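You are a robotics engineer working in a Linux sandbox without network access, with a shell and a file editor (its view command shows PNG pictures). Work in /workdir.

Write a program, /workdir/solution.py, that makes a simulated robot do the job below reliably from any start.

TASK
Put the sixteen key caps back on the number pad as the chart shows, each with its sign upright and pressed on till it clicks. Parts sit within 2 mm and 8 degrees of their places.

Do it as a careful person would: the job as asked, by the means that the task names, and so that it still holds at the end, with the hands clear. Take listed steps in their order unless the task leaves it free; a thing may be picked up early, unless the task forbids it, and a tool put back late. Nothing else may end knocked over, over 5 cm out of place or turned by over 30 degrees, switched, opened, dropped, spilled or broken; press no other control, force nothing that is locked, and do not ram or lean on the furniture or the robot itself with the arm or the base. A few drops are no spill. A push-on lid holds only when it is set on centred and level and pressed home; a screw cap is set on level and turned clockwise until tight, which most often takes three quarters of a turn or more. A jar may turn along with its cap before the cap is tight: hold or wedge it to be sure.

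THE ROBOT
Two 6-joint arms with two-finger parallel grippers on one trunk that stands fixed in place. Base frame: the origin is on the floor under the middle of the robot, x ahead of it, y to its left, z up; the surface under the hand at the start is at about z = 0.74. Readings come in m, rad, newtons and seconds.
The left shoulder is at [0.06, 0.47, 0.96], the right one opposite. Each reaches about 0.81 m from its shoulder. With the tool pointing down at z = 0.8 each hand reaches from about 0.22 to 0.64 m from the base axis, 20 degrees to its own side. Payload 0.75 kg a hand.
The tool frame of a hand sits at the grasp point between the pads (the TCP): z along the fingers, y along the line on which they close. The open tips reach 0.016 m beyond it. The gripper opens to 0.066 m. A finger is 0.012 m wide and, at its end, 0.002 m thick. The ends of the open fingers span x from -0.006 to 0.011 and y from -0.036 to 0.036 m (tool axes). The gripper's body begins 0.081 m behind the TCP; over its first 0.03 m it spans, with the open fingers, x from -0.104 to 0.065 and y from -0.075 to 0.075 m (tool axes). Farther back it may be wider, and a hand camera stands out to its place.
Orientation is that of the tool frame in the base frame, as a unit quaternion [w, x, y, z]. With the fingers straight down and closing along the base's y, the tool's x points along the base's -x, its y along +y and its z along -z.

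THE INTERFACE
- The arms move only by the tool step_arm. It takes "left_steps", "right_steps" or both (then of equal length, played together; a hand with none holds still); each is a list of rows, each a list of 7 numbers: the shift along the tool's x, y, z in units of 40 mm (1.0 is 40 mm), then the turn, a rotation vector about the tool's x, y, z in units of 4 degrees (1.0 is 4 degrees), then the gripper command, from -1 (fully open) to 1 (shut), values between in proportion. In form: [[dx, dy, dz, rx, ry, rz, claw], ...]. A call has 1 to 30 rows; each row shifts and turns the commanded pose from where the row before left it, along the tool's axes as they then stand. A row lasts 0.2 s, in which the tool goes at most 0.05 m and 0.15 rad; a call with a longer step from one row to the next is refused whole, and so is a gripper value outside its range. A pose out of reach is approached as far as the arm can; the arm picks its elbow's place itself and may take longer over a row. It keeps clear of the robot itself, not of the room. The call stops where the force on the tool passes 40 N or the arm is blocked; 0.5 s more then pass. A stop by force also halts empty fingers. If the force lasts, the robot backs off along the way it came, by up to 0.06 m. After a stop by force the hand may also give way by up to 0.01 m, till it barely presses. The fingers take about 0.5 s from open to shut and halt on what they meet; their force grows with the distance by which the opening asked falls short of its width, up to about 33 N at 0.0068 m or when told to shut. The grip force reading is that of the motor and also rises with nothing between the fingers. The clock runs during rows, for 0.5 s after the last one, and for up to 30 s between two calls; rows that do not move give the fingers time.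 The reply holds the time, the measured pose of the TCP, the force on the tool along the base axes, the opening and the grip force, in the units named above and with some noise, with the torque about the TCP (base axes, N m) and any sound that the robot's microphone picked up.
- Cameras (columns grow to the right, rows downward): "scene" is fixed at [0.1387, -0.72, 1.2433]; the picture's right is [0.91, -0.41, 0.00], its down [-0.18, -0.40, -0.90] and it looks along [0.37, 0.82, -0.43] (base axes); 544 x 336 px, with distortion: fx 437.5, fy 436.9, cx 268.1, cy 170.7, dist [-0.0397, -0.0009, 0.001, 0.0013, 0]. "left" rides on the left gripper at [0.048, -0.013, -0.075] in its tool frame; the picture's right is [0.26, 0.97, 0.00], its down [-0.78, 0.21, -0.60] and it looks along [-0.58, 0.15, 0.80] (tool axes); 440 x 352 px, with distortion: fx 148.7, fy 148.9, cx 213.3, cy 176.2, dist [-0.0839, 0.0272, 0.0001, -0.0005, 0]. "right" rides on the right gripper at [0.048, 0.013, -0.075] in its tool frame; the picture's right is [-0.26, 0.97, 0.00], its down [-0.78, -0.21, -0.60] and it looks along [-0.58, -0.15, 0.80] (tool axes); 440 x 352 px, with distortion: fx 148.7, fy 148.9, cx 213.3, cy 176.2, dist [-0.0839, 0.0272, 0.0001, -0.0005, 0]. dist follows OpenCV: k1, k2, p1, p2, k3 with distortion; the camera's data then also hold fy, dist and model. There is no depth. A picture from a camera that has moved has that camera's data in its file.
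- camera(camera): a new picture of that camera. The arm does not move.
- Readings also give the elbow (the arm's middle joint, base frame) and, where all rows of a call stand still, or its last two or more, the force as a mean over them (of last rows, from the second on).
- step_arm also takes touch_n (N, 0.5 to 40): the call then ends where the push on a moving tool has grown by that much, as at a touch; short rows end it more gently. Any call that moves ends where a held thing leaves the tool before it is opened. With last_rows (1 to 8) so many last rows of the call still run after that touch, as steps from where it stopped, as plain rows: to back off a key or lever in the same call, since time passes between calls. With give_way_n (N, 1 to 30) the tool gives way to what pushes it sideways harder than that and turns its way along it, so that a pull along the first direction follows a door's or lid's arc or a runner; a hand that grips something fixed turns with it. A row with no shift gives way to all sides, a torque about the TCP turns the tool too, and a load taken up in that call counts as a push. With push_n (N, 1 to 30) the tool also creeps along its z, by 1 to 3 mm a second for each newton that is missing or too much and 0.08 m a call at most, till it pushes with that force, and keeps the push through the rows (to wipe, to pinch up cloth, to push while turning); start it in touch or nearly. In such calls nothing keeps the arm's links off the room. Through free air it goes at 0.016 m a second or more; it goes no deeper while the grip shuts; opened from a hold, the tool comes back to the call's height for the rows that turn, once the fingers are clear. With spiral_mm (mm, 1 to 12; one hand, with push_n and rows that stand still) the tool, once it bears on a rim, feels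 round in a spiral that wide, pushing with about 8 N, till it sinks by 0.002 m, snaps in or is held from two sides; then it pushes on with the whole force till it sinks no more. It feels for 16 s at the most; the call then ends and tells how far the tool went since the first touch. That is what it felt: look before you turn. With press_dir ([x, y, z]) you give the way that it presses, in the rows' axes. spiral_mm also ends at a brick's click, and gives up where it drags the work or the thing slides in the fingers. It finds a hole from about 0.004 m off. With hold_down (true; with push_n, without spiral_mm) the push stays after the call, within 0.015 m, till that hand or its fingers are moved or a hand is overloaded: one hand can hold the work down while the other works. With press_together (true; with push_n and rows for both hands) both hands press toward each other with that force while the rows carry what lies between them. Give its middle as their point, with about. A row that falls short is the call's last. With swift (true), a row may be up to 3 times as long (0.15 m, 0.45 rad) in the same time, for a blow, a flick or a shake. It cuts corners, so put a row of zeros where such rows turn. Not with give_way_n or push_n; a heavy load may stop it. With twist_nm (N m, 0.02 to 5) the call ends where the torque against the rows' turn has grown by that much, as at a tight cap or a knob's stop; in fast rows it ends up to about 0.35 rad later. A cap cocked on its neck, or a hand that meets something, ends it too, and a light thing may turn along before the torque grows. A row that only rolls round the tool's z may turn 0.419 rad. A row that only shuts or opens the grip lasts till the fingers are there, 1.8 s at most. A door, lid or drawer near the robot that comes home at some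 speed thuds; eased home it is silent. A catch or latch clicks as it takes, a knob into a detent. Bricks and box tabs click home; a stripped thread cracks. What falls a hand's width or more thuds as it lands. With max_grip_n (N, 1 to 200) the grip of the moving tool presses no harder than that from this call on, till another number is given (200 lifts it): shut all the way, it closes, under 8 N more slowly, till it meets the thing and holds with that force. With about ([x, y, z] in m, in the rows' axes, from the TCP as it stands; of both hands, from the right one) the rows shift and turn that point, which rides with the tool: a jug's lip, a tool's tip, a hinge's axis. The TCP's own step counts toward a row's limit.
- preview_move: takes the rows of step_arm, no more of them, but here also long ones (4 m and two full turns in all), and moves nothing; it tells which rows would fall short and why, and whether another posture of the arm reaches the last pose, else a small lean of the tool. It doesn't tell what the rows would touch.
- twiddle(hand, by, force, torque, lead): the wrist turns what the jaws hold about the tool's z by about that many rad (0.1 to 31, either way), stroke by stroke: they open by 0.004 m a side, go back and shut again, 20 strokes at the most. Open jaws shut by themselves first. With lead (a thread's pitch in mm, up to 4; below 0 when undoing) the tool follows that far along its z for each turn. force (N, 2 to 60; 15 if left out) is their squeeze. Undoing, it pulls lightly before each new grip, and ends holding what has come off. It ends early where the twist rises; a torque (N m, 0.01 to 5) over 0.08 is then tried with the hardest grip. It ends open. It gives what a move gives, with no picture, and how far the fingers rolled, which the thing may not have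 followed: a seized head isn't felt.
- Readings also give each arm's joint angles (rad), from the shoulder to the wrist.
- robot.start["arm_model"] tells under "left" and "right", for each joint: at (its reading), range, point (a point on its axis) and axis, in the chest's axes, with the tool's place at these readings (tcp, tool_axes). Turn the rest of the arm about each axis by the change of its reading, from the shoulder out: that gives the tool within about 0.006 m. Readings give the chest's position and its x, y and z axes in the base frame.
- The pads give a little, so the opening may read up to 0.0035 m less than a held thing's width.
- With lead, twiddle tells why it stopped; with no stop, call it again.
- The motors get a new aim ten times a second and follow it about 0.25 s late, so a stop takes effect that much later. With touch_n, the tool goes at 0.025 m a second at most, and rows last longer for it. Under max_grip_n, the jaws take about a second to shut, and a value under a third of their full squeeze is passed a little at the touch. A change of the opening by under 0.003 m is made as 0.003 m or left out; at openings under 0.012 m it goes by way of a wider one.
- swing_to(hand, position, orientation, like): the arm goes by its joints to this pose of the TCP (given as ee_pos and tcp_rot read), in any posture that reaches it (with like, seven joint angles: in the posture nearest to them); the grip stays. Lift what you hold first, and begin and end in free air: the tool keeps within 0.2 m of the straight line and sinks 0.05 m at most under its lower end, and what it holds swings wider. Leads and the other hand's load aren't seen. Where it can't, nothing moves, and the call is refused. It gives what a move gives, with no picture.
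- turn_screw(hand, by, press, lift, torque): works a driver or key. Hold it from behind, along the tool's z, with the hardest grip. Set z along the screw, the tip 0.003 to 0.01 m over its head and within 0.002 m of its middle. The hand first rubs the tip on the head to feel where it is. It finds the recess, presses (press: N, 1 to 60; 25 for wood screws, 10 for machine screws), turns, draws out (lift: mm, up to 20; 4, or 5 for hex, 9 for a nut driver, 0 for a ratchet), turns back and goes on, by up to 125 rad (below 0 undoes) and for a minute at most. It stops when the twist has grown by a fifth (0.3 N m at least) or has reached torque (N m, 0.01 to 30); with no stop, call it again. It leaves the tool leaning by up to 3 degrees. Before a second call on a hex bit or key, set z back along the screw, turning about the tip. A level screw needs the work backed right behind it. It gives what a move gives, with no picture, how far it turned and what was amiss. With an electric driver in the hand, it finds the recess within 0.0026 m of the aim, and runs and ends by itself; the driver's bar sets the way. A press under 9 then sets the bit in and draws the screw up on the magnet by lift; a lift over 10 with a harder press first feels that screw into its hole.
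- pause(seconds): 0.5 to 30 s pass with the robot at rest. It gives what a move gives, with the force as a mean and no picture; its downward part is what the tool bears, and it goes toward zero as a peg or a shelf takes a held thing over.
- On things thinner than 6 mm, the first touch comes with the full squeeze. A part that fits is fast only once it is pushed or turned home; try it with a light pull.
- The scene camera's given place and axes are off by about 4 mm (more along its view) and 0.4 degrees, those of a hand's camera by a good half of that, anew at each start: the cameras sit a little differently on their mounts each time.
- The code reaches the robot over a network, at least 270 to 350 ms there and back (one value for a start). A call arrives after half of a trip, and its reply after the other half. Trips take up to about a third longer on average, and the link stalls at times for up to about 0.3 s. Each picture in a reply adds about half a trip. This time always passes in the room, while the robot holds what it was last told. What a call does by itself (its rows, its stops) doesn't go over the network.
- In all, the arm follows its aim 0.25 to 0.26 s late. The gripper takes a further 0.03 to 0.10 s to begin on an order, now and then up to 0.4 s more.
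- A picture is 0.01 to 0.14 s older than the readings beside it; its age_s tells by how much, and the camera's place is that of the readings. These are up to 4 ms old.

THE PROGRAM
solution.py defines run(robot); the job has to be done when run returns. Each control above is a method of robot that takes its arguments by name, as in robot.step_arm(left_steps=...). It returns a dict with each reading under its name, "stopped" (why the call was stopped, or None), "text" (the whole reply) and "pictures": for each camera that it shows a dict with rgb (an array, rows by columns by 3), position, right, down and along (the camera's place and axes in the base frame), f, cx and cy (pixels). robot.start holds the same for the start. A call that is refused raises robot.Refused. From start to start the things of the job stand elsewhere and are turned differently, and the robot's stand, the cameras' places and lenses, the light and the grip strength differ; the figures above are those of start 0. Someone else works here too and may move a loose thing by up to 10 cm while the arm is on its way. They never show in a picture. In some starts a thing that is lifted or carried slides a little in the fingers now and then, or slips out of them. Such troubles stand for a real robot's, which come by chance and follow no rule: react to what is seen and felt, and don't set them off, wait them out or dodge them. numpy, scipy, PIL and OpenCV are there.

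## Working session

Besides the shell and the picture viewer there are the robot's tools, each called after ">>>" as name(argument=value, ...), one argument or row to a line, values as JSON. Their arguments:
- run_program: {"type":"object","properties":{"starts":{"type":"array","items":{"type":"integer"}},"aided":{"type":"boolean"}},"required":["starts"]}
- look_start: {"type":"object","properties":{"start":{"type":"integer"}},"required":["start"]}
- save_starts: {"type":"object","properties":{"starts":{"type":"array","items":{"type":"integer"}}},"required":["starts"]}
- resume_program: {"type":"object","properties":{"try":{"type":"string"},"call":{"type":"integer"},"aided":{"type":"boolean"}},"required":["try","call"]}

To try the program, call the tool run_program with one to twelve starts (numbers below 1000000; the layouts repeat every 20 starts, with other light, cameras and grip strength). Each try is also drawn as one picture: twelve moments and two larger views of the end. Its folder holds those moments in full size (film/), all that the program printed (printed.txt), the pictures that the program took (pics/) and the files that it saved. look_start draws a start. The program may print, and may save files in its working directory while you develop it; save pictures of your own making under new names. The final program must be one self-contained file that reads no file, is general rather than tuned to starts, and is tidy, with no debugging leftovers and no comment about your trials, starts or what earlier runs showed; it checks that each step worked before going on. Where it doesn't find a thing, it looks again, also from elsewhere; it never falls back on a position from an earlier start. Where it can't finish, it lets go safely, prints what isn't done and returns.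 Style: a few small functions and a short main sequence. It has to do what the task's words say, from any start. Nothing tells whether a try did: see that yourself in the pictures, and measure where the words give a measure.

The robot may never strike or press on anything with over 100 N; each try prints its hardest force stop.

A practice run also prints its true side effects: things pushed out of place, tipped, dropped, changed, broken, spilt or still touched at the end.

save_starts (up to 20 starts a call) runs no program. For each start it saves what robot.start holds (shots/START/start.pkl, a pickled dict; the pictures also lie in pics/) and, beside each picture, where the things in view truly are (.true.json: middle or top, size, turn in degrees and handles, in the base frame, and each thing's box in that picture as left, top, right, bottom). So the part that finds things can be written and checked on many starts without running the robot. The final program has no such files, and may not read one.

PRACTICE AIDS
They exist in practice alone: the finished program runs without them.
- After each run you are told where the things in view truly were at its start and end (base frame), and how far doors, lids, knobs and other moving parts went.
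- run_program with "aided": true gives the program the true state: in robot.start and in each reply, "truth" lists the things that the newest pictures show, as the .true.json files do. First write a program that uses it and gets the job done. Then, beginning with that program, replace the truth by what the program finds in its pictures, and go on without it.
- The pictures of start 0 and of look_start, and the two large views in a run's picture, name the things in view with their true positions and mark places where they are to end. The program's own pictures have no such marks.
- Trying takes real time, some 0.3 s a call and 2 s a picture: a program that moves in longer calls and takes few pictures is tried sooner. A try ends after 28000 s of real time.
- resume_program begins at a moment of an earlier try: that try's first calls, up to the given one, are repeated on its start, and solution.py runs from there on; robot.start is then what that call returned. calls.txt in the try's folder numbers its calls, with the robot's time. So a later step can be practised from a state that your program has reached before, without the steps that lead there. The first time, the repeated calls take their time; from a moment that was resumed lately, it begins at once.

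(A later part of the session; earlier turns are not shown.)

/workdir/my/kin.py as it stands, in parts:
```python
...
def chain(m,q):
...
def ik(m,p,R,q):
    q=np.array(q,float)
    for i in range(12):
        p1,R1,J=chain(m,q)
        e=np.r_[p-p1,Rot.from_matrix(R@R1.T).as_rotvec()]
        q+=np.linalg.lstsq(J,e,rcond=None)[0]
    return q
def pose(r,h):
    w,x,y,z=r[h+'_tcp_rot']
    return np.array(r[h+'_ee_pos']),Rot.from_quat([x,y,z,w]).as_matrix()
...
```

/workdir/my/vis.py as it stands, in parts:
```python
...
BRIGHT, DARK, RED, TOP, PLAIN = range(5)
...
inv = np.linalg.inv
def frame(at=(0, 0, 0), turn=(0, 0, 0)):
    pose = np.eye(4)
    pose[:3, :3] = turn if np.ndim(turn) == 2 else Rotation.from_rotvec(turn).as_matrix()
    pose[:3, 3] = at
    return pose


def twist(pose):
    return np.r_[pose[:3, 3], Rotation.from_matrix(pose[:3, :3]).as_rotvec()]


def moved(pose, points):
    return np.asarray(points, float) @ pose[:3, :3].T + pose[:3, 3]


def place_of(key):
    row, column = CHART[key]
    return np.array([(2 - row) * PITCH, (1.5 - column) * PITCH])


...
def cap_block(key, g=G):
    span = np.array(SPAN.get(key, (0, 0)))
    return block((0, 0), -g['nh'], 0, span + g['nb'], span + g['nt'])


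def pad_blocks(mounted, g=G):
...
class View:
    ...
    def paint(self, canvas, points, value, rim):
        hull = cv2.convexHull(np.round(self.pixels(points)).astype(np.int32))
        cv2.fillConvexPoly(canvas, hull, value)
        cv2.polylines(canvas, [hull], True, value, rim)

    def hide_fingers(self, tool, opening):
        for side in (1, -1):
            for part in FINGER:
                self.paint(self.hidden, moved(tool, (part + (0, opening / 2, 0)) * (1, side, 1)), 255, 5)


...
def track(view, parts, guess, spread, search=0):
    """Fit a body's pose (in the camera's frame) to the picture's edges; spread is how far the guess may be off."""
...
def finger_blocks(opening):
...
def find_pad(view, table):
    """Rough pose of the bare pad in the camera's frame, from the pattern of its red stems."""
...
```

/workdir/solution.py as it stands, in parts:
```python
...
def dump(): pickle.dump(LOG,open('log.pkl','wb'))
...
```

```bash
cd /workdir; cat > my/t4.py <<'E'
from dev import *
import kin
np.set_printoptions(precision=3,suppress=True,linewidth=170)
I=[0,1,3,4,5,6]
for path,hs in (('004_start1',['right']),('005_start2',['right','left']),('005_start3',['right','left']),('005_start6',['right','left'])):
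  L=pickle.load(open(f'runs/{path}/log.pkl','rb'))
  for h in hs:
    m=L[0][1]['arm_model'][h]; E=[];T=[];DQ=[];prev=None
    for t,r in L[1:]:
        if t[0]=='mv' and np.linalg.norm(np.array(r[h+'_ee_pos'])-t[1])<.04:
            q=kin.ik(m,*kin.pose(r,h),r[h+'_joint angles']); qc=kin.ik(m,t[1],t[2],q); J=kin.chain(m,q)[2][:,I]
            E.append((q-qc)[I]); T.append(J.T@np.r_[r[h+'_contact_force'],r[h+'_moment']]); DQ.append((q-prev)[I] if prev is not None else np.zeros(6)); prev=q
    E=np.array(E);T=np.array(T);DQ=np.array(DQ)
    print(path,h,'kp',np.array([np.polyfit(E[:,j],T[:,j],1)[0] for j in range(6)]).round(0),'corr',np.array([np.corrcoef(E[:,j],T[:,j])[0,1] for j in range(6)]).round(2),'tau sd',T.std(0).round(2))
    print('   low',np.array([np.median(E[DQ[:,j]>.01,j]) for j in range(6)]).round(4)*1000,'high',np.array([np.median(E[DQ[:,j]<-.01,j]) for j in range(6)]).round(4)*1000)
E
python3 my/t4.py
```

```text
004_start1 right kp [ 25.   1. 115. -15. -90.   4.] corr [ 0.16  0.02  0.74 -0.37 -0.36  0.53] tau sd [0.56 0.65 1.43 0.13 1.1  0.03]
   low [-2.9  7.3  1.6  0.8 -1.1 -4.9] high [ 1.3 37.  18.7  5.6  4.4  3.1]
005_start2 right kp [ -40.   19.   90.    1. -128.    2.] corr [-0.24  0.47  0.78  0.09 -0.45  0.35] tau sd [0.53 0.56 1.38 0.09 1.06 0.05]
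   low [-0.9  9.4  0.6 -2.  -1.3  1.9] high [ 2.  34.  19.2 -4.8  0.6  6.3]
005_start2 left kp [ 15.  11. 140. -10. -74.   3.] corr [ 0.13  0.25  0.89 -0.23 -0.16  0.52] tau sd [0.65 0.57 1.51 0.16 1.24 0.03]
   low [-4.1 11.7  0.4 -0.6  0.9 -4.2] high [ 4.5 38.  19.5  3.7  0.9  8.5]
005_start3 right kp [ -5.  11. 123.  -2. -31.   1.] corr [-0.04  0.31  0.85 -0.13 -0.18  0.33] tau sd [0.48 0.49 1.38 0.11 1.01 0.04]
   low [ -3.    7.8   1.5   3.5  -3.1 -10.2] high [ 1.9 32.3 17.1  8.3  1.   2.2]
005_start3 left kp [14. -3. 66. -6. -4.  2.] corr [ 0.06 -0.08  0.45 -0.26 -0.02  0.34] tau sd [0.77 0.44 1.57 0.13 1.27 0.04]
   low [-0.9  8.3  8.6 -1.2 -4.2 -1.8] high [ 2.9 32.3 22.6  7.1 -2.5 10.3]
005_start6 right kp [ 21.  11.  94.  -3. -95.   3.] corr [ 0.15  0.48  0.85 -0.13 -0.53  0.65] tau sd [0.56 0.35 1.36 0.11 1.04 0.04]
   low [ -2.5   6.   -1.2  -0.6  -2.7 -10.1] high [ 3.  35.  19.2  4.8  3.8  6.1]
005_start6 left kp [ 27.  16.  75. -10. -17.   3.] corr [ 0.23  0.55  0.65 -0.44 -0.08  0.53] tau sd [0.52 0.48 1.48 0.12 1.22 0.05]
   low [-3.5  5.8 -1.5 -1.5 -0.1 -8.3] high [ 0.8 40.  13.2  8.6 -2.2  6.5]
```

```bash
cd /workdir; df -h . | tail -1; cat > my/arm.py <<'E'


def leaning(at, lean, yaw=0.0):
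    """Hand pose with the fingertips' lowest corner at a point, leaning forward, the camera on the far side."""
    turn = Rotation.from_euler('xyz', (180, -lean, yaw), degrees=True).as_matrix()
    return frame(np.array(at, float) - turn @ TIP, turn)


def between(start, goal, share):
    turn = Rotation.from_rotvec(twist(inv(start) @ goal)[3:] * share).as_matrix()
    return frame(start[:3, 3] + (goal - start)[:3, 3] * share, start[:3, :3] @ turn)


TIP = np.array([-1.1, 0, 16])
TABLE = 748


class Arm:
    def __init__(self, robot, side):
        self.robot, self.side = robot, side
        model = robot.start['arm_model'][side]
        self.used = [i for i, axis in enumerate(model['axis']) if any(axis)]
        chest = frame(np.array(robot.start['chest position']) * 1000, np.array(robot.start['chest axes']).T)
        self.axes = np.array(model['axis'])[self.used] @ chest[:3, :3].T
        self.axes /= np.linalg.norm(self.axes, axis=1, keepdims=True)
        self.points = moved(chest, np.array(model['point'])[self.used] * 1000)
        self.rest, self.limits = np.array(model['at'])[self.used], np.array(model['range'])[self.used]
        self.rest_pose = chest @ frame(np.array(model['tcp']) * 1000, Rotation.from_matrix(np.array(model['tool_axes']).T).as_matrix())
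        self.lag = np.array([(-5, 8, 1, 0, -2, -6), (3, 36, 19, 6, 3, 6)]) / 1000
        self.offsets, self.pad = np.zeros(6), np.eye(4)
        self.doubt = np.diag(np.r_[0.015, 0.01, 0.01, 0.04, 0.04, 0.06, 30, 30, 10, 0.3] ** 2)
        self.claw = -1.0
        self.take(robot.start)
        self.aim = self.chain(self.joints)[0]
        self.mount = self.tool = inv(View(robot.start['pictures'][side]).read) @ self.aim

    def chain(self, joints):
        pose, axes, points = np.eye(4), [], []
        for axis, point, angle in zip(self.axes, self.points, joints - self.rest):
            axes.append(pose[:3, :3] @ axis)
            points.append(moved(pose, point))
            turn = cv2.Rodrigues(axis * angle)[0]
            pose = pose @ frame(point - turn @ point, turn)
        pose = pose @ self.rest_pose
        return pose, np.hstack([np.cross(axes, pose[:3, 3] - points), axes]).T

    def solve(self, goal, joints):
        for _ in range(30):
            pose, jacobian = self.chain(joints)
            error = np.r_[(goal - pose)[:3, 3], twist(goal @ inv(pose))[3:]]
            step = np.linalg.lstsq(jacobian, error, rcond=None)[0]
            joints = joints + step * min(1, 0.4 / (abs(step).max() + 1e-9))
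            if abs(step).max() < 1e-5:
                return joints
        return None

    def take(self, reply):
        self.reply = reply
        w, x, y, z = reply[self.side + '_tcp_rot']
        read = frame(np.array(reply[self.side + '_ee_pos']) * 1000, Rotation.from_quat((x, y, z, w)).as_matrix())
        self.joints = self.solve(read, np.array(reply[self.side + '_joint angles'])[self.used])
        self.opening = reply[self.side + '_opening'] * 1000
        self.force = np.array(reply[self.side + '_contact_force'])

    @property
    def pose(self):
        return inv(self.pad) @ self.chain(self.joints + self.offsets)[0]

    def swing(self, goal):
        x, y, z, w = Rotation.from_matrix(goal[:3, :3]).as_quat()
        self.take(self.robot.swing_to(hand=self.side, position=list(goal[:3, 3] / 1000), orientation=[w, x, y, z],
                                      like=[0.8, 0.3, 0, 1.2, 0, 1.2, -2.3]))
        self.aim = goal

    def send(self, aims, **options):
        rows = []
        for aim in aims:
            step = twist(inv(self.aim) @ aim)
            parts = int(max(np.linalg.norm(step[:3]) / 48, np.linalg.norm(step[3:]) / 0.14)) + 1
            start = self.aim
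            for part in range(parts):
                reached = between(start, aim, (part + 1) / parts)
                step, self.aim = twist(inv(self.aim) @ reached), reached
                rows.append([*(step[:3] / 40).tolist(), *(np.degrees(step[3:]) / 4).tolist(), self.claw])
        for first in range(0, len(rows), 30):
            self.take(self.robot.step_arm(**{self.side + '_steps': rows[first:first + 30]}, **options))

    def go(self, *goals, pace=25):
        start, joints, aims = self.pose, self.joints, []
        for goal in goals:
            step = twist(inv(start) @ goal)
            count = int(max(np.linalg.norm(step[:3]) / pace, np.linalg.norm(step[3:]) / 0.09)) + 2
            first = joints
            for share in np.sin(np.linspace(0, np.pi / 2, count + 1)[1:]):
                last, joints = joints, self.solve(self.pad @ between(start, goal, share), joints + self.offsets) - self.offsets
                way = np.sign(joints - last) * np.clip(abs(joints - first) / 0.0015, 0, 1)
                lag = self.lag.mean(0) + way * (self.lag[0] - self.lag[1]) / 2
                aims.append(self.chain(joints - lag)[0])
            start = goal
        self.send(aims)
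        for edge, sign in enumerate((1, -1)):
            self.lag[edge] += 0.4 * (way == sign) * np.clip(self.joints - joints, -0.008, 0.008)
        self.aim_joints = joints - lag
        note('go', self.side, miss=twist(self.pose)[:3] - goal[:3, 3], dq=(joints - first) * 1000, err=(self.joints - joints) * 1000, lag=(self.joints - joints + lag) * 1000)  #dev

    def jaws(self, opening, **options):
        self.claw = 1 - opening / 33
        self.send([self.aim], **options)

    def look(self):
        view = View(self.robot.camera(camera=self.side)['pictures'][self.side])
        self.joints = self.solve(view.read @ self.mount, self.joints)
        view.hide_fingers(self.tool, self.opening)
        view.place = self.pose @ inv(self.tool)
        return view

    def learn(self, view, pad):
        """Update the joints' zero offsets and the pad's place from the pad's pose in a picture."""
        pose, jacobian = self.chain(self.joints + self.offsets)
        seen = self.pad @ inv(pad) @ self.tool
        error = np.r_[(seen - pose)[:3, 3], twist(seen @ inv(pose))[3:]]
        shift = np.zeros((6, 4))
        shift[:3, :3] = np.eye(3)
        shift[:, 3] = np.r_[np.cross((0, 0, 1), (seen - self.pad)[:3, 3]), 0, 0, 1]
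        H = np.hstack([jacobian, -shift])
        noise = np.diag(np.r_[0.6, 0.6, 0.6, 0.006, 0.006, 0.003] ** 2)
        gain = self.doubt @ H.T @ inv(H @ self.doubt @ H.T + noise)
        change = gain @ error
        self.doubt = self.doubt - gain @ H @ self.doubt
        self.offsets = self.offsets + change[:6]
        self.pad = frame(change[6:9]) @ self.pad @ frame(turn=(0, 0, change[9]))
        view.place = self.pose @ inv(self.tool)
E
cat > my/spy.py <<'E'


import pickle as _pickle, time as _time
np.set_printoptions(precision=2, suppress=True, linewidth=200)
LOG = []


def note(*words, **values):
    LOG.append(('note', words, values))
    if words[0] != 'go':
        print('[%d]' % Spy.calls, *words, *(f'{k}={np.round(v, 2) if not isinstance(v, (str, type(None), bool)) else v}' for k, v in values.items()), flush=True)


def deg(x):
    return np.r_[x[:3], np.degrees(x[3:])]


class Spy:
    calls = 0

    def __init__(self, robot):
        self.robot, self.start, self.Refused = robot, robot.start, robot.Refused
        LOG.append(('start', {}, self.strip(robot.start)))

    def strip(self, reply):
        out = dict(reply)
        out['pictures'] = {c: {**p, 'rgb': cv2.imencode('.png', p['rgb'])[1]} for c, p in reply['pictures'].items()}
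        return out

    def __getattr__(self, name):
        def call(**args):
            reply = getattr(self.robot, name)(**args)
            Spy.calls += 1
            LOG.append((name, args, self.strip(reply)))
            extra = {k: v for k, v in reply.items() if not k.startswith(('left', 'right', 'chest', 'time', 'text', 'pictures', 'taken', 'truth')) and v}
            if extra:
                print('[%d]' % Spy.calls, name, extra, flush=True)
            return reply
        return call


def run(robot):
    t0 = _time.time()
    try:
        main(Spy(robot))
    finally:
        _pickle.dump(LOG, open('log.pkl', 'wb'))
        print('real', round(_time.time() - t0), 'cpu', round(_time.process_time()))
E
cat > my/exp1.py <<'E'


def setup(robot, arm):
    view = View(robot.start['pictures'][arm.side])
    view.layers[DARK] = -view.rgb[..., 0] - view.rgb[..., 1]
    arm.tool, q = track(view, finger_blocks(arm.opening), arm.mount, (3, 3, 3, .003, .003, .003), 8)
    note('fingers', d=deg(twist(inv(arm.mount) @ arm.tool)), q=q)
    arm.swing(leaning((440, -90 if arm.side == 'right' else 40, 890), 30))
    view = arm.look()
    pad = find_pad(view, TABLE)
    pad, q = track(view, pad_blocks({'Num'}), pad, (10, 10, 8, .05, .05, .05), 6)
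    w = twist(view.place @ pad)
    arm.pad = frame(w[:3], (0, 0, w[5]))
    arm.learn(view, pad)
    note('pad', w=deg(w), q=q)


def see_pad(arm, view, mounted={'Num'}, learn=True):
    pad, q = track(view, pad_blocks(mounted), inv(view.place), (4, 4, 3, .02, .02, .02), 5)
    note('pad', d=deg(twist(view.place @ pad)), q=q, n=len(track.last[0]))
    if learn:
        arm.learn(view, pad)
    return pad


def main(robot):
    left, arm = Arm(robot, 'left'), Arm(robot, 'right')
    left.go(frame((0, 180, 0)) @ left.pose)
    setup(robot, arm)
    for at in ((-50, 0, 70), (10, -60, 60)):
        arm.go(leaning(at, 30)); see_pad(arm, arm.look())
    note('dq', dq=np.degrees(arm.offsets), pad=deg(twist(arm.pad)))
    key = '2'
    cap = frame((3, -92, 10), (0, 0, np.radians(11)))
    grip = lambda up: leaning((-1, 0, up), 30)
    arm.jaws(34)
    for up in (15, -4, -4):
        arm.go(cap @ grip(up))
        view = arm.look()
        M, q = track(view, [(cap_block(key), TOP)], inv(view.place) @ cap, (3, 3, .01, 1e-4, 1e-4, .1), 5)
        cap = view.place @ M
        note('cap', cap=deg(twist(cap)), q=q, tip=moved(inv(cap) @ arm.pose, TIP))
        see_pad(arm, view, learn=False)
    arm.jaws(0, max_grip_n=15)
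    note('shut', op=arm.opening, f=arm.reply['right_grasp_force'])
    view = arm.look()
    held, q = track(view, [(cap_block(key), TOP)], inv(view.place) @ cap, (3, 3, .01, 1e-4, 1e-4, .1), 3)
    note('held', d=deg(twist(view.place @ held)), q=q)
    arm.go(frame((0, 0, 35)) @ arm.pose)
    view = arm.look()
    held, q = track(view, [(cap_block(key), TOP)], held, (3, 3, .01, 1e-4, 1e-4, .1), 3)
    note('held', d=deg(twist(view.place @ held)), q=q, op=arm.opening)
    local = np.eye(4)
    for z in (42, 37, 36, 36):
        arm.go(local @ frame((*place_of(key), z)) @ inv(held) @ arm.tool)
        view = arm.look()
        held, q = track(view, [(cap_block(key), TOP)], held, (.5, .5, .01, 1e-4, 1e-4, .02))
        view.paint(view.hidden, moved(held, cap_block(key)), 255, 5)
        pad = see_pad(arm, view, learn=False)
        local = view.place @ pad
        note('rel', d=deg(twist(inv(frame((*place_of(key), 0))) @ inv(pad) @ held)), q=q)
    arm.go(local @ frame((*place_of(key), 32)) @ inv(held) @ arm.tool)
    for i in range(12):
        view = arm.look()
        held2, q = track(view, [(cap_block(key), TOP)], held, (1.5, 1.5, .01, 1e-4, 1e-4, .05))
        view.paint(view.hidden, moved(held2, cap_block(key)), 255, 5)
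        pad = see_pad(arm, view, learn=False)
        note('rel', d=deg(twist(inv(frame((*place_of(key), 0))) @ inv(pad) @ held2)), q=q, F=arm.force, op=arm.opening, lag=1000 * (arm.joints - arm.solve(arm.aim, arm.joints)))
        arm.send([frame((0, 0, -3)) @ arm.aim])
        if 'click' in arm.reply['text']: print(arm.reply['text'])
    robot.camera(camera='scene')
    arm.send([frame((0, 0, 25)) @ arm.aim])
    arm.jaws(22)
    arm.look()
    arm.go(frame((0, 0, 30)) @ arm.pose)
    arm.look()
E
cat my/vis.py my/arm.py my/spy.py my/exp1.py > solution.py; python3 -c "import solution"
```

```text
/dev/vda        252G  1.6G   80G   2% /
```

>>> run_program(
  starts=[1],
)

```text
start 1: the program ran to its end; ended at 62 s after 57 calls; force stops 0; side effects: none; picture: runs/006_start1/film.png
truly, at the start (base frame, m): key cap middle [0.582, 0.093, 0.753], turned -94.0 degrees; key cap middle [0.52, -0.192, 0.753], turned -85.0 degrees; key cap middle [0.452, 0.038, 0.753], turned -77.0 degrees; key cap middle [0.455, 0.092, 0.753], turned -85.0 degrees; key cap middle [0.454, -0.247, 0.753], turned -81.0 degrees; key cap middle [0.522, 0.143, 0.753], turned -85.0 degrees; key cap middle [0.521, 0.042, 0.753], turned -93.0 degrees; key cap middle [0.587, -0.191, 0.753], turned -100.0 degrees; key cap middle [0.452, 0.145, 0.753], turned -79.0 degrees; key cap middle [0.517, -0.247, 0.753], turned -94.0 degrees; key cap middle [0.457, -0.194, 0.753], turned -86.0 degrees; key cap middle [0.523, -0.142, 0.753], turned -79.0 degrees; key cap middle [0.453, -0.141, 0.753], turned -80.0 degrees; key cap middle [0.518, 0.096, 0.753], turned -90.0 degrees; key cap middle [0.584, 0.043, 0.753], turned -91.0 degrees; key cap middle [0.586, -0.142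, 0.753], turned -96.0 degrees
truly, at the end (base frame, m): key cap middle [0.582, 0.093, 0.753], turned -94.0 degrees; key cap middle [0.52, -0.192, 0.753], turned -85.0 degrees; key cap middle [0.452, 0.038, 0.753], turned -77.0 degrees; key cap middle [0.455, 0.092, 0.753], turned -85.0 degrees; key cap middle [0.454, -0.246, 0.753], turned -81.0 degrees; key cap middle [0.522, 0.143, 0.753], turned -85.0 degrees; key cap middle [0.521, 0.042, 0.753], turned -93.0 degrees; key cap middle [0.587, -0.191, 0.753], turned -100.0 degrees; key cap middle [0.452, 0.145, 0.753], turned -79.0 degrees; key cap middle [0.517, -0.247, 0.753], turned -94.0 degrees; key cap middle [0.457, -0.194, 0.753], turned -86.0 degrees; key cap middle [0.508, -0.041, 0.772], turned -91.0 degrees; key cap middle [0.453, -0.141, 0.753], turned -80.0 degrees; key cap middle [0.518, 0.096, 0.753], turned -90.0 degrees; key cap middle [0.584, 0.043, 0.753], turned -91.0 degrees; key cap middle [0.586, -0.142, 0.753], turned -96.0 degrees
] q=0.98 n=481
[24] rel d=[ 1.27  0.05 36.46 -0.33  0.01 -0.02] q=0.0
[26] pad d=[-0.43  0.02 -0.06 -0.1   0.16  0.01] q=0.98 n=480
[26] rel d=[ 2.54  0.47 38.47 -0.38 -0.23 -0.03] q=0.0
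[28] pad d=[-0.27 -0.05  0.09 -0.04 -0.04 -0.07] q=0.98 n=469
[28] rel d=[ 3.3   3.44 38.    0.31 -0.39  0.48] q=0.0 F=[1.4 1.4 1.5] op=14.3 lag=[ -4.45  16.62  -9.57   7.29   8.16 -12.75]
[30] pad d=[-0.1   0.08 -0.25 -0.06 -0.07 -0.02] q=0.97 n=475
[30] rel d=[ 3.48  3.76 36.69  0.48 -0.44  0.43] q=0.0 F=[1.4 0.6 2.3] op=14.3 lag=[ -4.58  14.83 -10.36   7.88   7.79 -13.04]
[32] pad d=[-0.29  0.15 -0.08 -0.01  0.12  0.03] q=0.98 n=480
[32] rel d=[ 3.72  4.11 34.67  0.46 -0.74  0.5 ] q=0.0 F=[-0.7 -0.4  2.8] op=14.3 lag=[ -4.25  12.84 -10.06   6.99   7.31 -14.32]
[34] pad d=[-0.19  0.16 -0.25 -0.03  0.07 -0.  ] q=0.97 n=461
[34] rel d=[ 4.32  4.13 34.6   0.56 -0.9   0.49] q=0.0 F=[ 0.  -0.1  3.8] op=14.3 lag=[ -4.39   8.36  -9.58   4.65   8.51 -13.13]
[36] pad d=[-0.26  0.15 -0.03 -0.02  0.11 -0.05] q=0.98 n=450
[36] rel d=[ 6.48  2.65 32.05  0.39 -1.18  0.55] q=0.0 F=[-4.8 -5.2  7.1] op=14.3 lag=[ -7.37   8.27 -10.18  -0.77   8.3  -14.14]
[38] pad d=[-0.25 -0.21 -0.21 -0.05 -0.05 -0.03] q=0.97 n=449
[38] rel d=[ 7.38  2.35 31.2   0.51 -1.14  0.41] q=0.0 F=[-1.7 -2.6  6.5] op=14.3 lag=[ -8.85   4.11  -8.12  -1.59   8.34 -13.09]
[40] pad d=[-0.21 -0.02  0.03 -0.1   0.05 -0.05] q=0.97 n=449
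[40] rel d=[ 8.58  2.   29.1   0.65 -1.35  0.46] q=0.0 F=[-0.9 -3.4  7.4] op=14.3 lag=[-10.7    3.24  -9.7   -1.82   7.32 -15.2 ]
[42] pad d=[-0.23  0.08 -0.15 -0.06  0.02 -0.04] q=0.98 n=445
[42] rel d=[ 8.77  2.02 28.89  0.68 -1.4   0.32] q=0.0 F=[-3.9 -5.   9.7] op=14.3 lag=[-10.44  -1.08 -10.06  -1.5   11.05 -14.53]
[44] pad d=[-0.05  0.13  0.04 -0.17  0.14 -0.07] q=0.96 n=443
[44] rel d=[ 9.49  1.99 28.3   0.7  -1.69  0.43] q=0.0 F=[-4.9 -6.7 11.6] op=14.3 lag=[-10.85  -3.66 -13.19  -2.63  15.13 -18.36]
[46] pad d=[-0.12  0.24 -0.04 -0.32  0.18 -0.14] q=0.97 n=432
[46] rel d=[10.67  1.97 27.4   1.07 -1.92  0.47] q=0.0 F=[-3.7 -5.8 11.6] op=14.3 lag=[-12.11  -6.81 -12.73  -3.84  12.89 -17.28]
[48] pad d=[ 0.04  0.46  0.03 -0.35  0.19 -0.18] q=0.97 n=434
[48] rel d=[11.23  2.03 26.46  1.16 -2.1   0.45] q=0.0 F=[-4.3 -6.6 14.5] op=14.5 lag=[-12.06  -9.2  -14.43  -5.75  14.91 -16.35]
[50] pad d=[ 0.25  0.59  0.01 -0.37  0.19 -0.22] q=0.96 n=429
[50] rel d=[11.36  2.06 26.31  1.22 -2.2   0.48] q=0.0 F=[-6.8 -8.  17.7] op=14.3 lag=[-12.1  -13.9  -14.67  -5.03  18.08 -18.34]
real 124 cpu 5
```

```bash
cd /workdir; cat $(ls -d runs/* | tail -1)/printed.txt | cut -c1-220
```

```text
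[1] fingers d=[-3.81 -1.66  2.52  0.03 -0.02 -0.05] q=1.0
[3] pad w=[524.01 -55.33 747.85  -1.1    0.6    0.1 ] q=0.98
[5] pad d=[-0.5   0.38 -0.84  0.01  0.01 -0.04] q=0.98 n=755
[7] pad d=[-0.03 -0.58 -0.6  -0.01 -0.13  0.12] q=0.99 n=417
[7] dq dq=[-0.03 -0.26  0.06 -0.11 -0.92  0.46] pad=[526.9  -49.49 751.75   0.     0.     0.18]
[10] cap cap=[  2.75 -91.64  10.    -0.    -0.    11.4 ] q=0.82 tip=[ 2.33 -0.6  17.33]
[10] pad d=[-0.51  0.45 -1.34 -0.01 -0.1   0.09] q=0.96 n=500
[12] cap cap=[  2.62 -91.81  10.    -0.    -0.     9.56] q=0.89 tip=[ 2.48 -0.44 -2.15]
[12] pad d=[-0.31  0.37 -1.18 -0.13 -0.14  0.02] q=0.97 n=529
[14] cap cap=[  2.68 -91.51  10.    -0.    -0.    10.59] q=0.96 tip=[ 0.7  -2.68 -2.65]
[14] pad d=[-0.45  0.48 -0.93 -0.1  -0.02  0.09] q=0.97 n=520
[15] shut op=14.3 f=12.8
[16] held d=[  2.68 -91.51  10.    -0.    -0.    10.59] q=0.0
[18] held d=[  5.44 -89.69  48.    -0.16  -0.11  10.81] q=0.0 op=14.3
[20] pad d=[-0.26 -0.31 -0.21 -0.13  0.23  0.  ] q=0.98 n=478
[20] rel d=[ 1.34 -0.18 39.62 -0.15 -0.12 -0.2 ] q=0.0
[22] pad d=[-0.3  -0.27 -0.07 -0.18  0.21 -0.02] q=0.97 n=479
[22] rel d=[ 1.41 -0.12 39.79 -0.13 -0.11 -0.22] q=0.0
[24] pad d=[-0.32  0.03 -0.18 -0.11  0.17  0.01] q=0.98 n=481
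[24] rel d=[ 1.27  0.05 36.46 -0.33  0.01 -0.02] q=0.0
[26] pad d=[-0.43  0.02 -0.06 -0.1   0.16  0.01] q=0.98 n=480
[26] rel d=[ 2.54  0.47 38.47 -0.38 -0.23 -0.03] q=0.0
[28] pad d=[-0.27 -0.05  0.09 -0.04 -0.04 -0.07] q=0.98 n=469
[28] rel d=[ 3.3   3.44 38.    0.31 -0.39  0.48] q=0.0 F=[1.4 1.4 1.5] op=14.3 lag=[ -4.45  16.62  -9.57   7.29   8.16 -12.75]
[30] pad d=[-0.1   0.08 -0.25 -0.06 -0.07 -0.02] q=0.97 n=475
[30] rel d=[ 3.48  3.76 36.69  0.48 -0.44  0.43] q=0.0 F=[1.4 0.6 2.3] op=14.3 lag=[ -4.58  14.83 -10.36   7.88   7.79 -13.04]
[32] pad d=[-0.29  0.15 -0.08 -0.01  0.12  0.03] q=0.98 n=480
[32] rel d=[ 3.72  4.11 34.67  0.46 -0.74  0.5 ] q=0.0 F=[-0.7 -0.4  2.8] op=14.3 lag=[ -4.25  12.84 -10.06   6.99   7.31 -14.32]
[34] pad d=[-0.19  0.16 -0.25 -0.03  0.07 -0.  ] q=0.97 n=461
[34] rel d=[ 4.32  4.13 34.6   0.56 -0.9   0.49] q=0.0 F=[ 0.  -0.1  3.8] op=14.3 lag=[ -4.39   8.36  -9.58   4.65   8.51 -13.13]
[36] pad d=[-0.26  0.15 -0.03 -0.02  0.11 -0.05] q=0.98 n=450
[36] rel d=[ 6.48  2.65 32.05  0.39 -1.18  0.55] q=0.0 F=[-4.8 -5.2  7.1] op=14.3 lag=[ -7.37   8.27 -10.18  -0.77   8.3  -14.14]
[38] pad d=[-0.25 -0.21 -0.21 -0.05 -0.05 -0.03] q=0.97 n=449
[38] rel d=[ 7.38  2.35 31.2   0.51 -1.14  0.41] q=0.0 F=[-1.7 -2.6  6.5] op=14.3 lag=[ -8.85   4.11  -8.12  -1.59   8.34 -13.09]
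[40] pad d=[-0.21 -0.02  0.03 -0.1   0.05 -0.05] q=0.97 n=449
[40] rel d=[ 8.58  2.   29.1   0.65 -1.35  0.46] q=0.0 F=[-0.9 -3.4  7.4] op=14.3 lag=[-10.7    3.24  -9.7   -1.82   7.32 -15.2 ]
[42] pad d=[-0.23  0.08 -0.15 -0.06  0.02 -0.04] q=0.98 n=445
[42] rel d=[ 8.77  2.02 28.89  0.68 -1.4   0.32] q=0.0 F=[-3.9 -5.   9.7] op=14.3 lag=[-10.44  -1.08 -10.06  -1.5   11.05 -14.53]
[44] pad d=[-0.05  0.13  0.04 -0.17  0.14 -0.07] q=0.96 n=443
[44] rel d=[ 9.49  1.99 28.3   0.7  -1.69  0.43] q=0.0 F=[-4.9 -6.7 11.6] op=14.3 lag=[-10.85  -3.66 -13.19  -2.63  15.13 -18.36]
[46] pad d=[-0.12  0.24 -0.04 -0.32  0.18 -0.14] q=0.97 n=432
[46] rel d=[10.67  1.97 27.4   1.07 -1.92  0.47] q=0.0 F=[-3.7 -5.8 11.6] op=14.3 lag=[-12.11  -6.81 -12.73  -3.84  12.89 -17.28]
[48] pad d=[ 0.04  0.46  0.03 -0.35  0.19 -0.18] q=0.97 n=434
[48] rel d=[11.23  2.03 26.46  1.16 -2.1   0.45] q=0.0 F=[-4.3 -6.6 14.5] op=14.5 lag=[-12.06  -9.2  -14.43  -5.75  14.91 -16.35]
[50] pad d=[ 0.25  0.59  0.01 -0.37  0.19 -0.22] q=0.96 n=429
[50] rel d=[11.36  2.06 26.31  1.22 -2.2   0.48] q=0.0 F=[-6.8 -8.  17.7] op=14.3 lag=[-12.1  -13.9  -14.67  -5.03  18.08 -18.34]
real 124 cpu 5
```

```bash
cd /workdir; ls; ls my runs; wc -l my/*.py; cat my/vis.py
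```

```text
my
pics
runs
shots
solution.py
start0
my:
a.png
arm.py
b.png
base0.py
calib1.py
calib2.py
calib3.py
calib4.pkl
calib4.py
calib5.py
dev.py
exp1.py
fitdev.py
g.pkl
geo.py
kin.py
plot.py
q.pkl
s0big.png
scenes0.png
scenes1.png
spy.py
t1.py
t2.py
t3.py
t4.py
vis.py

runs:
002_start1
003_start0
004_start1
005_start2
005_start3
005_start5
005_start6
005_start9
006_start1
  132 my/arm.py
   24 my/base0.py
   69 my/calib1.py
   32 my/calib2.py
   39 my/calib3.py
   41 my/calib4.py
   30 my/calib5.py
   27 my/dev.py
   76 my/exp1.py
   79 my/fitdev.py
   16 my/geo.py
   34 my/kin.py
   16 my/plot.py
   48 my/spy.py
   25 my/t1.py
   15 my/t2.py
   16 my/t3.py
   15 my/t4.py
  230 my/vis.py
  964 total
import cv2
import numpy as np
from scipy.spatial.transform import Rotation

PITCH = 19.05
CHART = {'Num': (0, 0), '/': (0, 1), '*': (0, 2), '-': (0, 3), '7': (1, 0), '8': (1, 1), '9': (1, 2),
         '+': (1.5, 3), '4': (2, 0), '5': (2, 1), '6': (2, 2), '1': (3, 0), '2': (3, 1), '3': (3, 2),
         'Enter': (3.5, 3), '0': (4, 0.5), 'Del': (4, 2)}
SPAN = {'+': (PITCH, 0), 'Enter': (PITCH, 0), '0': (0, PITCH)}
G = dict(pl=95.4, pw=76.4, pz=12.5, h0=14.1, h1=11.3, hh=17.0, s0=5.0, s1=5.9, sh=23.1, nb=18., nt=14.5, nz=19.1, nh=10.,
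         bx=59.0, by=49.5, bl=17.6, bw=5., bh=4.9, cl=103.3, cw=84.4)
BRIGHT, DARK, RED, TOP, PLAIN = range(5)
FACES = np.array([(4, 5, 6, 7), (0, 1, 5, 4), (1, 2, 6, 5), (2, 3, 7, 6), (3, 0, 4, 7), (3, 2, 1, 0)])
BESIDE = np.array([(1, 2, 3, 4), (5, 2, 0, 4), (5, 3, 0, 1), (5, 4, 0, 2), (5, 1, 0, 3), (3, 2, 1, 4)])
FINGER = [np.array(part, float) for part in (
    [(5.5, 0, 16.5), (-5.5, 0, 16.5), (5.5, 3, 16.5), (-5.5, 3, 16.5), (20, 0, -35), (20, 22, -35), (-30, 0, -40), (-30, 28, -40)],
    [(24, 0, -45), (24, 26, -45), (20, 0, -35), (20, 22, -35), (25, 0, -60), (25, 40, -60), (-30, 40, -60), (-30, 0, -60)])]
inv = np.linalg.inv


def frame(at=(0, 0, 0), turn=(0, 0, 0)):
    pose = np.eye(4)
    pose[:3, :3] = turn if np.ndim(turn) == 2 else Rotation.from_rotvec(turn).as_matrix()
    pose[:3, 3] = at
    return pose


def twist(pose):
    return np.r_[pose[:3, 3], Rotation.from_matrix(pose[:3, :3]).as_rotvec()]


def moved(pose, points):
    return np.asarray(points, float) @ pose[:3, :3].T + pose[:3, 3]


def place_of(key):
    row, column = CHART[key]
    return np.array([(2 - row) * PITCH, (1.5 - column) * PITCH])


def block(at, low, high, foot, top=None):
    square = np.array([(1, 1), (-1, 1), (-1, -1), (1, -1)]) / 2
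    return np.vstack([np.c_[square * size + at, [z] * 4] for size, z in ((foot, low), (foot if top is None else top, high))])


def cap_block(key, g=G):
    span = np.array(SPAN.get(key, (0, 0)))
    return block((0, 0), -g['nh'], 0, span + g['nb'], span + g['nt'])


def pad_blocks(mounted, g=G):
    parts = [(block((0, 0), 0, g['pz'] - .1, (g['cl'], g['cw'])), PLAIN), (block((0, 0), g['pz'] - .1, g['pz'], (g['pl'], g['pw'])), BRIGHT)]
    for side in ((1, 1), (-1, 1), (-1, -1), (1, -1)):
        for size in ((g['bw'], g['bl']), (g['bl'], g['bw'])):
            parts.append((block(((g['bx'], g['by']) - np.array(size) / 2) * side, 0, g['bh'], size), BRIGHT))
    for key in CHART:
        at = place_of(key)
        if key in mounted:
            parts.append((cap_block(key, g) + (*at, g['nz'] + g['nh']), TOP))
        else:
            parts += [(block(at, g['pz'], g['hh'], g['h0'], g['h1']), DARK), (block(at, g['hh'], g['sh'], g['s0'], g['s1']), RED)]
    return parts


class View:
    def __init__(self, picture):
        self.rgb = picture['rgb'].astype(np.float32)
        self.lens = np.array([[picture['f'], 0, picture['cx']], [0, picture['fy'], picture['cy']], [0, 0, 1]])
        self.dist = np.array(picture['dist'], float)
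        axes = Rotation.from_matrix(np.array([picture[k] for k in ('right', 'down', 'along')]).T)
        self.read = frame(np.array(picture['position']) * 1000, axes.as_matrix())
        r, g, b = cv2.split(self.rgb)
        self.layers = {BRIGHT: g, DARK: -g, RED: r - g, TOP: g}
        self.hidden = np.zeros(r.shape, np.uint8)

    def pixels(self, points):
        x, y = np.moveaxis(points[..., :2] / np.maximum(points[..., 2:], 5), -1, 0)
        k1, k2, p1, p2, _ = self.dist
        r2 = np.minimum(x * x + y * y, 9)
        gain = 1 + k1 * r2 + k2 * r2 * r2
        bent = np.stack([x * gain + 2 * p1 * x * y + p2 * (r2 + 2 * x * x), y * gain + 2 * p2 * x * y + p1 * (r2 + 2 * y * y)], -1)
        return bent * self.lens.diagonal()[:2] + self.lens[:2, 2]

    def rays(self, pixels):
        flat = cv2.undistortPointsIter(np.array(pixels, float).reshape(-1, 1, 2), self.lens, self.dist, None, None, (3, 30, 1e-6))[:, 0]
        return np.c_[flat, np.ones(len(flat))]

    def paint(self, canvas, points, value, rim):
        hull = cv2.convexHull(np.round(self.pixels(points)).astype(np.int32))
        cv2.fillConvexPoly(canvas, hull, value)
        cv2.polylines(canvas, [hull], True, value, rim)

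    def hide_fingers(self, tool, opening):
        for side in (1, -1):
            for part in FINGER:
                self.paint(self.hidden, moved(tool, (part + (0, opening / 2, 0)) * (1, side, 1)), 255, 5)


def sample(layer, pixels):
    pixels = pixels.astype(np.float32)
    return cv2.remap(layer, pixels[..., 0], pixels[..., 1], cv2.INTER_CUBIC, borderMode=cv2.BORDER_REPLICATE)


def edge_index(view, parts, pose):
    corners = moved(pose, [c for c, _ in parts])
    quads = corners[:, FACES]
    facing = (np.cross(quads[:, :, 1] - quads[:, :, 0], quads[:, :, 2] - quads[:, :, 1]) * quads[:, :, 0]).sum(-1) < 0
    order = sorted(range(len(parts)), key=lambda i: (parts[i][0][4, 2], -np.linalg.norm(corners[i].mean(0))))
    cover = np.zeros_like(view.hidden)
    found = []
    for rank, i in enumerate(order):
        view.paint(cover, corners[i], rank, 3)
        kind = parts[i][1]
        for face in np.nonzero(facing[i, :5])[0]:
            for side in range(4):
                if kind != PLAIN and (face == 0 if kind == TOP else not facing[i, BESIDE[face, side]]):
                    a, b = FACES[face, side], FACES[face, (side + 1) % 4]
                    length = np.linalg.norm(corners[i, a] - corners[i, b])
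                    found += [(i, a, b, t / length, kind, rank) for t in np.linspace(1.5, length - 1.5, int(length / 2))]
    found = np.array(found).reshape(-1, 6)
    points, _ = edge_points(corners, found)
    u, v = np.round(view.pixels(points)).astype(int).T
    cover = np.maximum(cover, view.hidden)
    inside = (u > 3) & (v > 3) & (u < cover.shape[1] - 4) & (v < cover.shape[0] - 4)
    return found[inside][cover[v[inside], u[inside]] <= found[inside, 5]]


def edge_points(corners, found):
    i, a, b = found[:, :3].astype(int).T
    along = corners[i, b] - corners[i, a]
    return corners[i, a] + found[:, 3:4] * along, along / np.linalg.norm(along, axis=1, keepdims=True)


def inward(view, points, along):
    at = view.pixels(points)
    way = view.pixels(points + 0.1 * along) - at
    return at, way[:, ::-1] * (1, -1) / np.linalg.norm(way, axis=1, keepdims=True)


def slopes(view, kinds, at, normal, offsets):
    where = at[:, None] + offsets
    out = np.zeros(where.shape[:2])
    for kind in np.unique(kinds):
        own = kinds == kind
        half = 0.6 * normal[own, None]
        out[own] = sample(view.layers[kind], where[own] + half) - sample(view.layers[kind], where[own] - half)
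    return out


def nearest_edges(view, kinds, at, normal, reach):
    steps = np.arange(-reach - 0.5, reach + 0.51, 0.25)
    slope = slopes(view, kinds, at, normal, steps[:, None] * normal[:, None])
    peak = (slope[:, 1:-1] >= slope[:, 2:]) & (slope[:, 1:-1] > slope[:, :-2])
    merit = peak * slope[:, 1:-1] * np.exp(-0.5 * (steps[1:-1] / reach) ** 2)
    best = merit.argmax(1) + 1
    before, top, after = (slope[np.arange(len(at)), best + k] for k in (-1, 0, 1))
    offset = steps[best] + 0.125 * (after - before) / np.maximum(2 * top - before - after, 1e-3)
    return np.clip(offset, -reach - 1, reach + 1), np.clip(merit.max(1) / 30 - 0.15, 0, 1)


def track(view, parts, guess, spread, search=0):
    """Fit a body's pose (in the camera's frame) to the picture's edges; spread is how far the guess may be off."""
    corners = np.array([c for c, _ in parts])
    pose = guess.copy()
    found = edge_index(view, parts, pose)
    if len(found) < 8:
        return guess, 0.0
    if search:
        points, along = edge_points(moved(pose, corners), found)
        grid = np.mgrid[-search:search + 1, -search:search + 1].reshape(2, -1).T
        merit = np.tanh(slopes(view, found[:, 4], *inward(view, points, along), grid) / 50).sum(0)
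        pose[:2, 3] += grid[merit.argmax()] * np.median(points[:, 2]) / view.lens[0, 0]
    bloom = 0.0
    for reach in (3, 2, 1.5, 1.2):
        found = edge_index(view, parts, pose)
        if len(found) < 8:
            return guess, 0.0
        points, along = edge_points(corners, found)
        at, normal = inward(view, moved(pose, points), along @ pose[:3, :3].T)
        offset, trust = nearest_edges(view, found[:, 4], at, normal, reach)
        nudges = [frame(d[:3], d[3:]) for d in np.eye(6) * 1e-3]
        J = np.array([((view.pixels(moved(pose @ d, points)) - at) * normal).sum(1) * 1e3 for d in nudges] + [np.ones(len(at))]).T
        stiff = 1 / np.r_[spread, 0.3] ** 2
        drift = np.r_[twist(inv(guess) @ pose), 0]
        step = np.r_[np.zeros(6), bloom]
        for _ in range(6):
            weight = trust / (1 + ((offset - J @ step) / (0.3 * reach)) ** 2) / 0.6 ** 2
            step = np.linalg.solve(J.T * weight @ J + np.diag(stiff), J.T @ (weight * offset) - stiff * drift)
        pose, bloom = pose @ frame(step[:3], step[3:6]), step[6]
    track.last = (found, at, normal, offset - J @ step, trust, bloom)
    return pose, float(np.mean((abs(offset - J @ step) < 0.7) & (trust > 0.1)))


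def finger_blocks(opening):
    parts = []
    for side in (1, -1):
        root = block((1.95, side * (opening / 2 + 7.8)), -12, 0, (25.3, 10.55))
        tip = block((3.85, side * (opening / 2 + 0.93)), 0, 16, (9.85, 1.86))
        parts.append((np.vstack([root[:4], tip[4:]]), DARK))
    return parts


def on_level(view, camera, pixels, height):
    """Where the rays through these pixels meet a level plane; camera is its pose in that plane's frame."""
    rays = view.rays(pixels) @ camera[:3, :3].T
    return camera[:3, 3] + rays * ((height - camera[2, 3]) / np.minimum(rays[:, 2], -1e-3))[:, None]


def find_pad(view, table):
    """Rough pose of the bare pad in the camera's frame, from the pattern of its red stems."""
    r, g, b = cv2.split(view.rgb)
    red = (r - np.maximum(g, b) > 0.25 * r + 8) & (g - b < 0.3 * (r - g))
    _, _, stats, spots = cv2.connectedComponentsWithStats(red.astype(np.uint8))
    spots = spots[(stats[:, 4] >= 5) & (stats[:, 4] < 250)]
    if len(spots) < 10:
        return None
    seen = on_level(view, view.read, spots, table + G['sh'])[:, :2] @ (1, 1j)
    anchor = seen[(abs(seen[:, None] - seen) < 40).sum(1).argmax()]
    stems = np.array([place_of(key) for key in CHART if key != 'Num'])
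    pattern = stems @ (1, 1j)
    poses = np.outer(np.exp(1j * np.radians(np.arange(0, 360, 4))), np.arange(0.8, 1.25, 0.05)).ravel()
    tried = (anchor + poses[:, None, None] * (pattern - pattern[:, None])).reshape(-1, len(pattern))
    gaps = abs(tried[:, :, None] - seen)
    best = gaps[np.exp(-(gaps.min(2) / 4) ** 2).sum(1).argmax()]
    hit = best.min(1) < 5
    if hit.sum() < 13:
        return None
    points = np.c_[stems, [G['sh'] - 1] * len(stems)]
    _, turn, at = cv2.solvePnP(points[hit], spots[best.argmin(1)[hit]], view.lens, view.dist, flags=cv2.SOLVEPNP_SQPNP)
    return frame(at.ravel(), turn.ravel())
```

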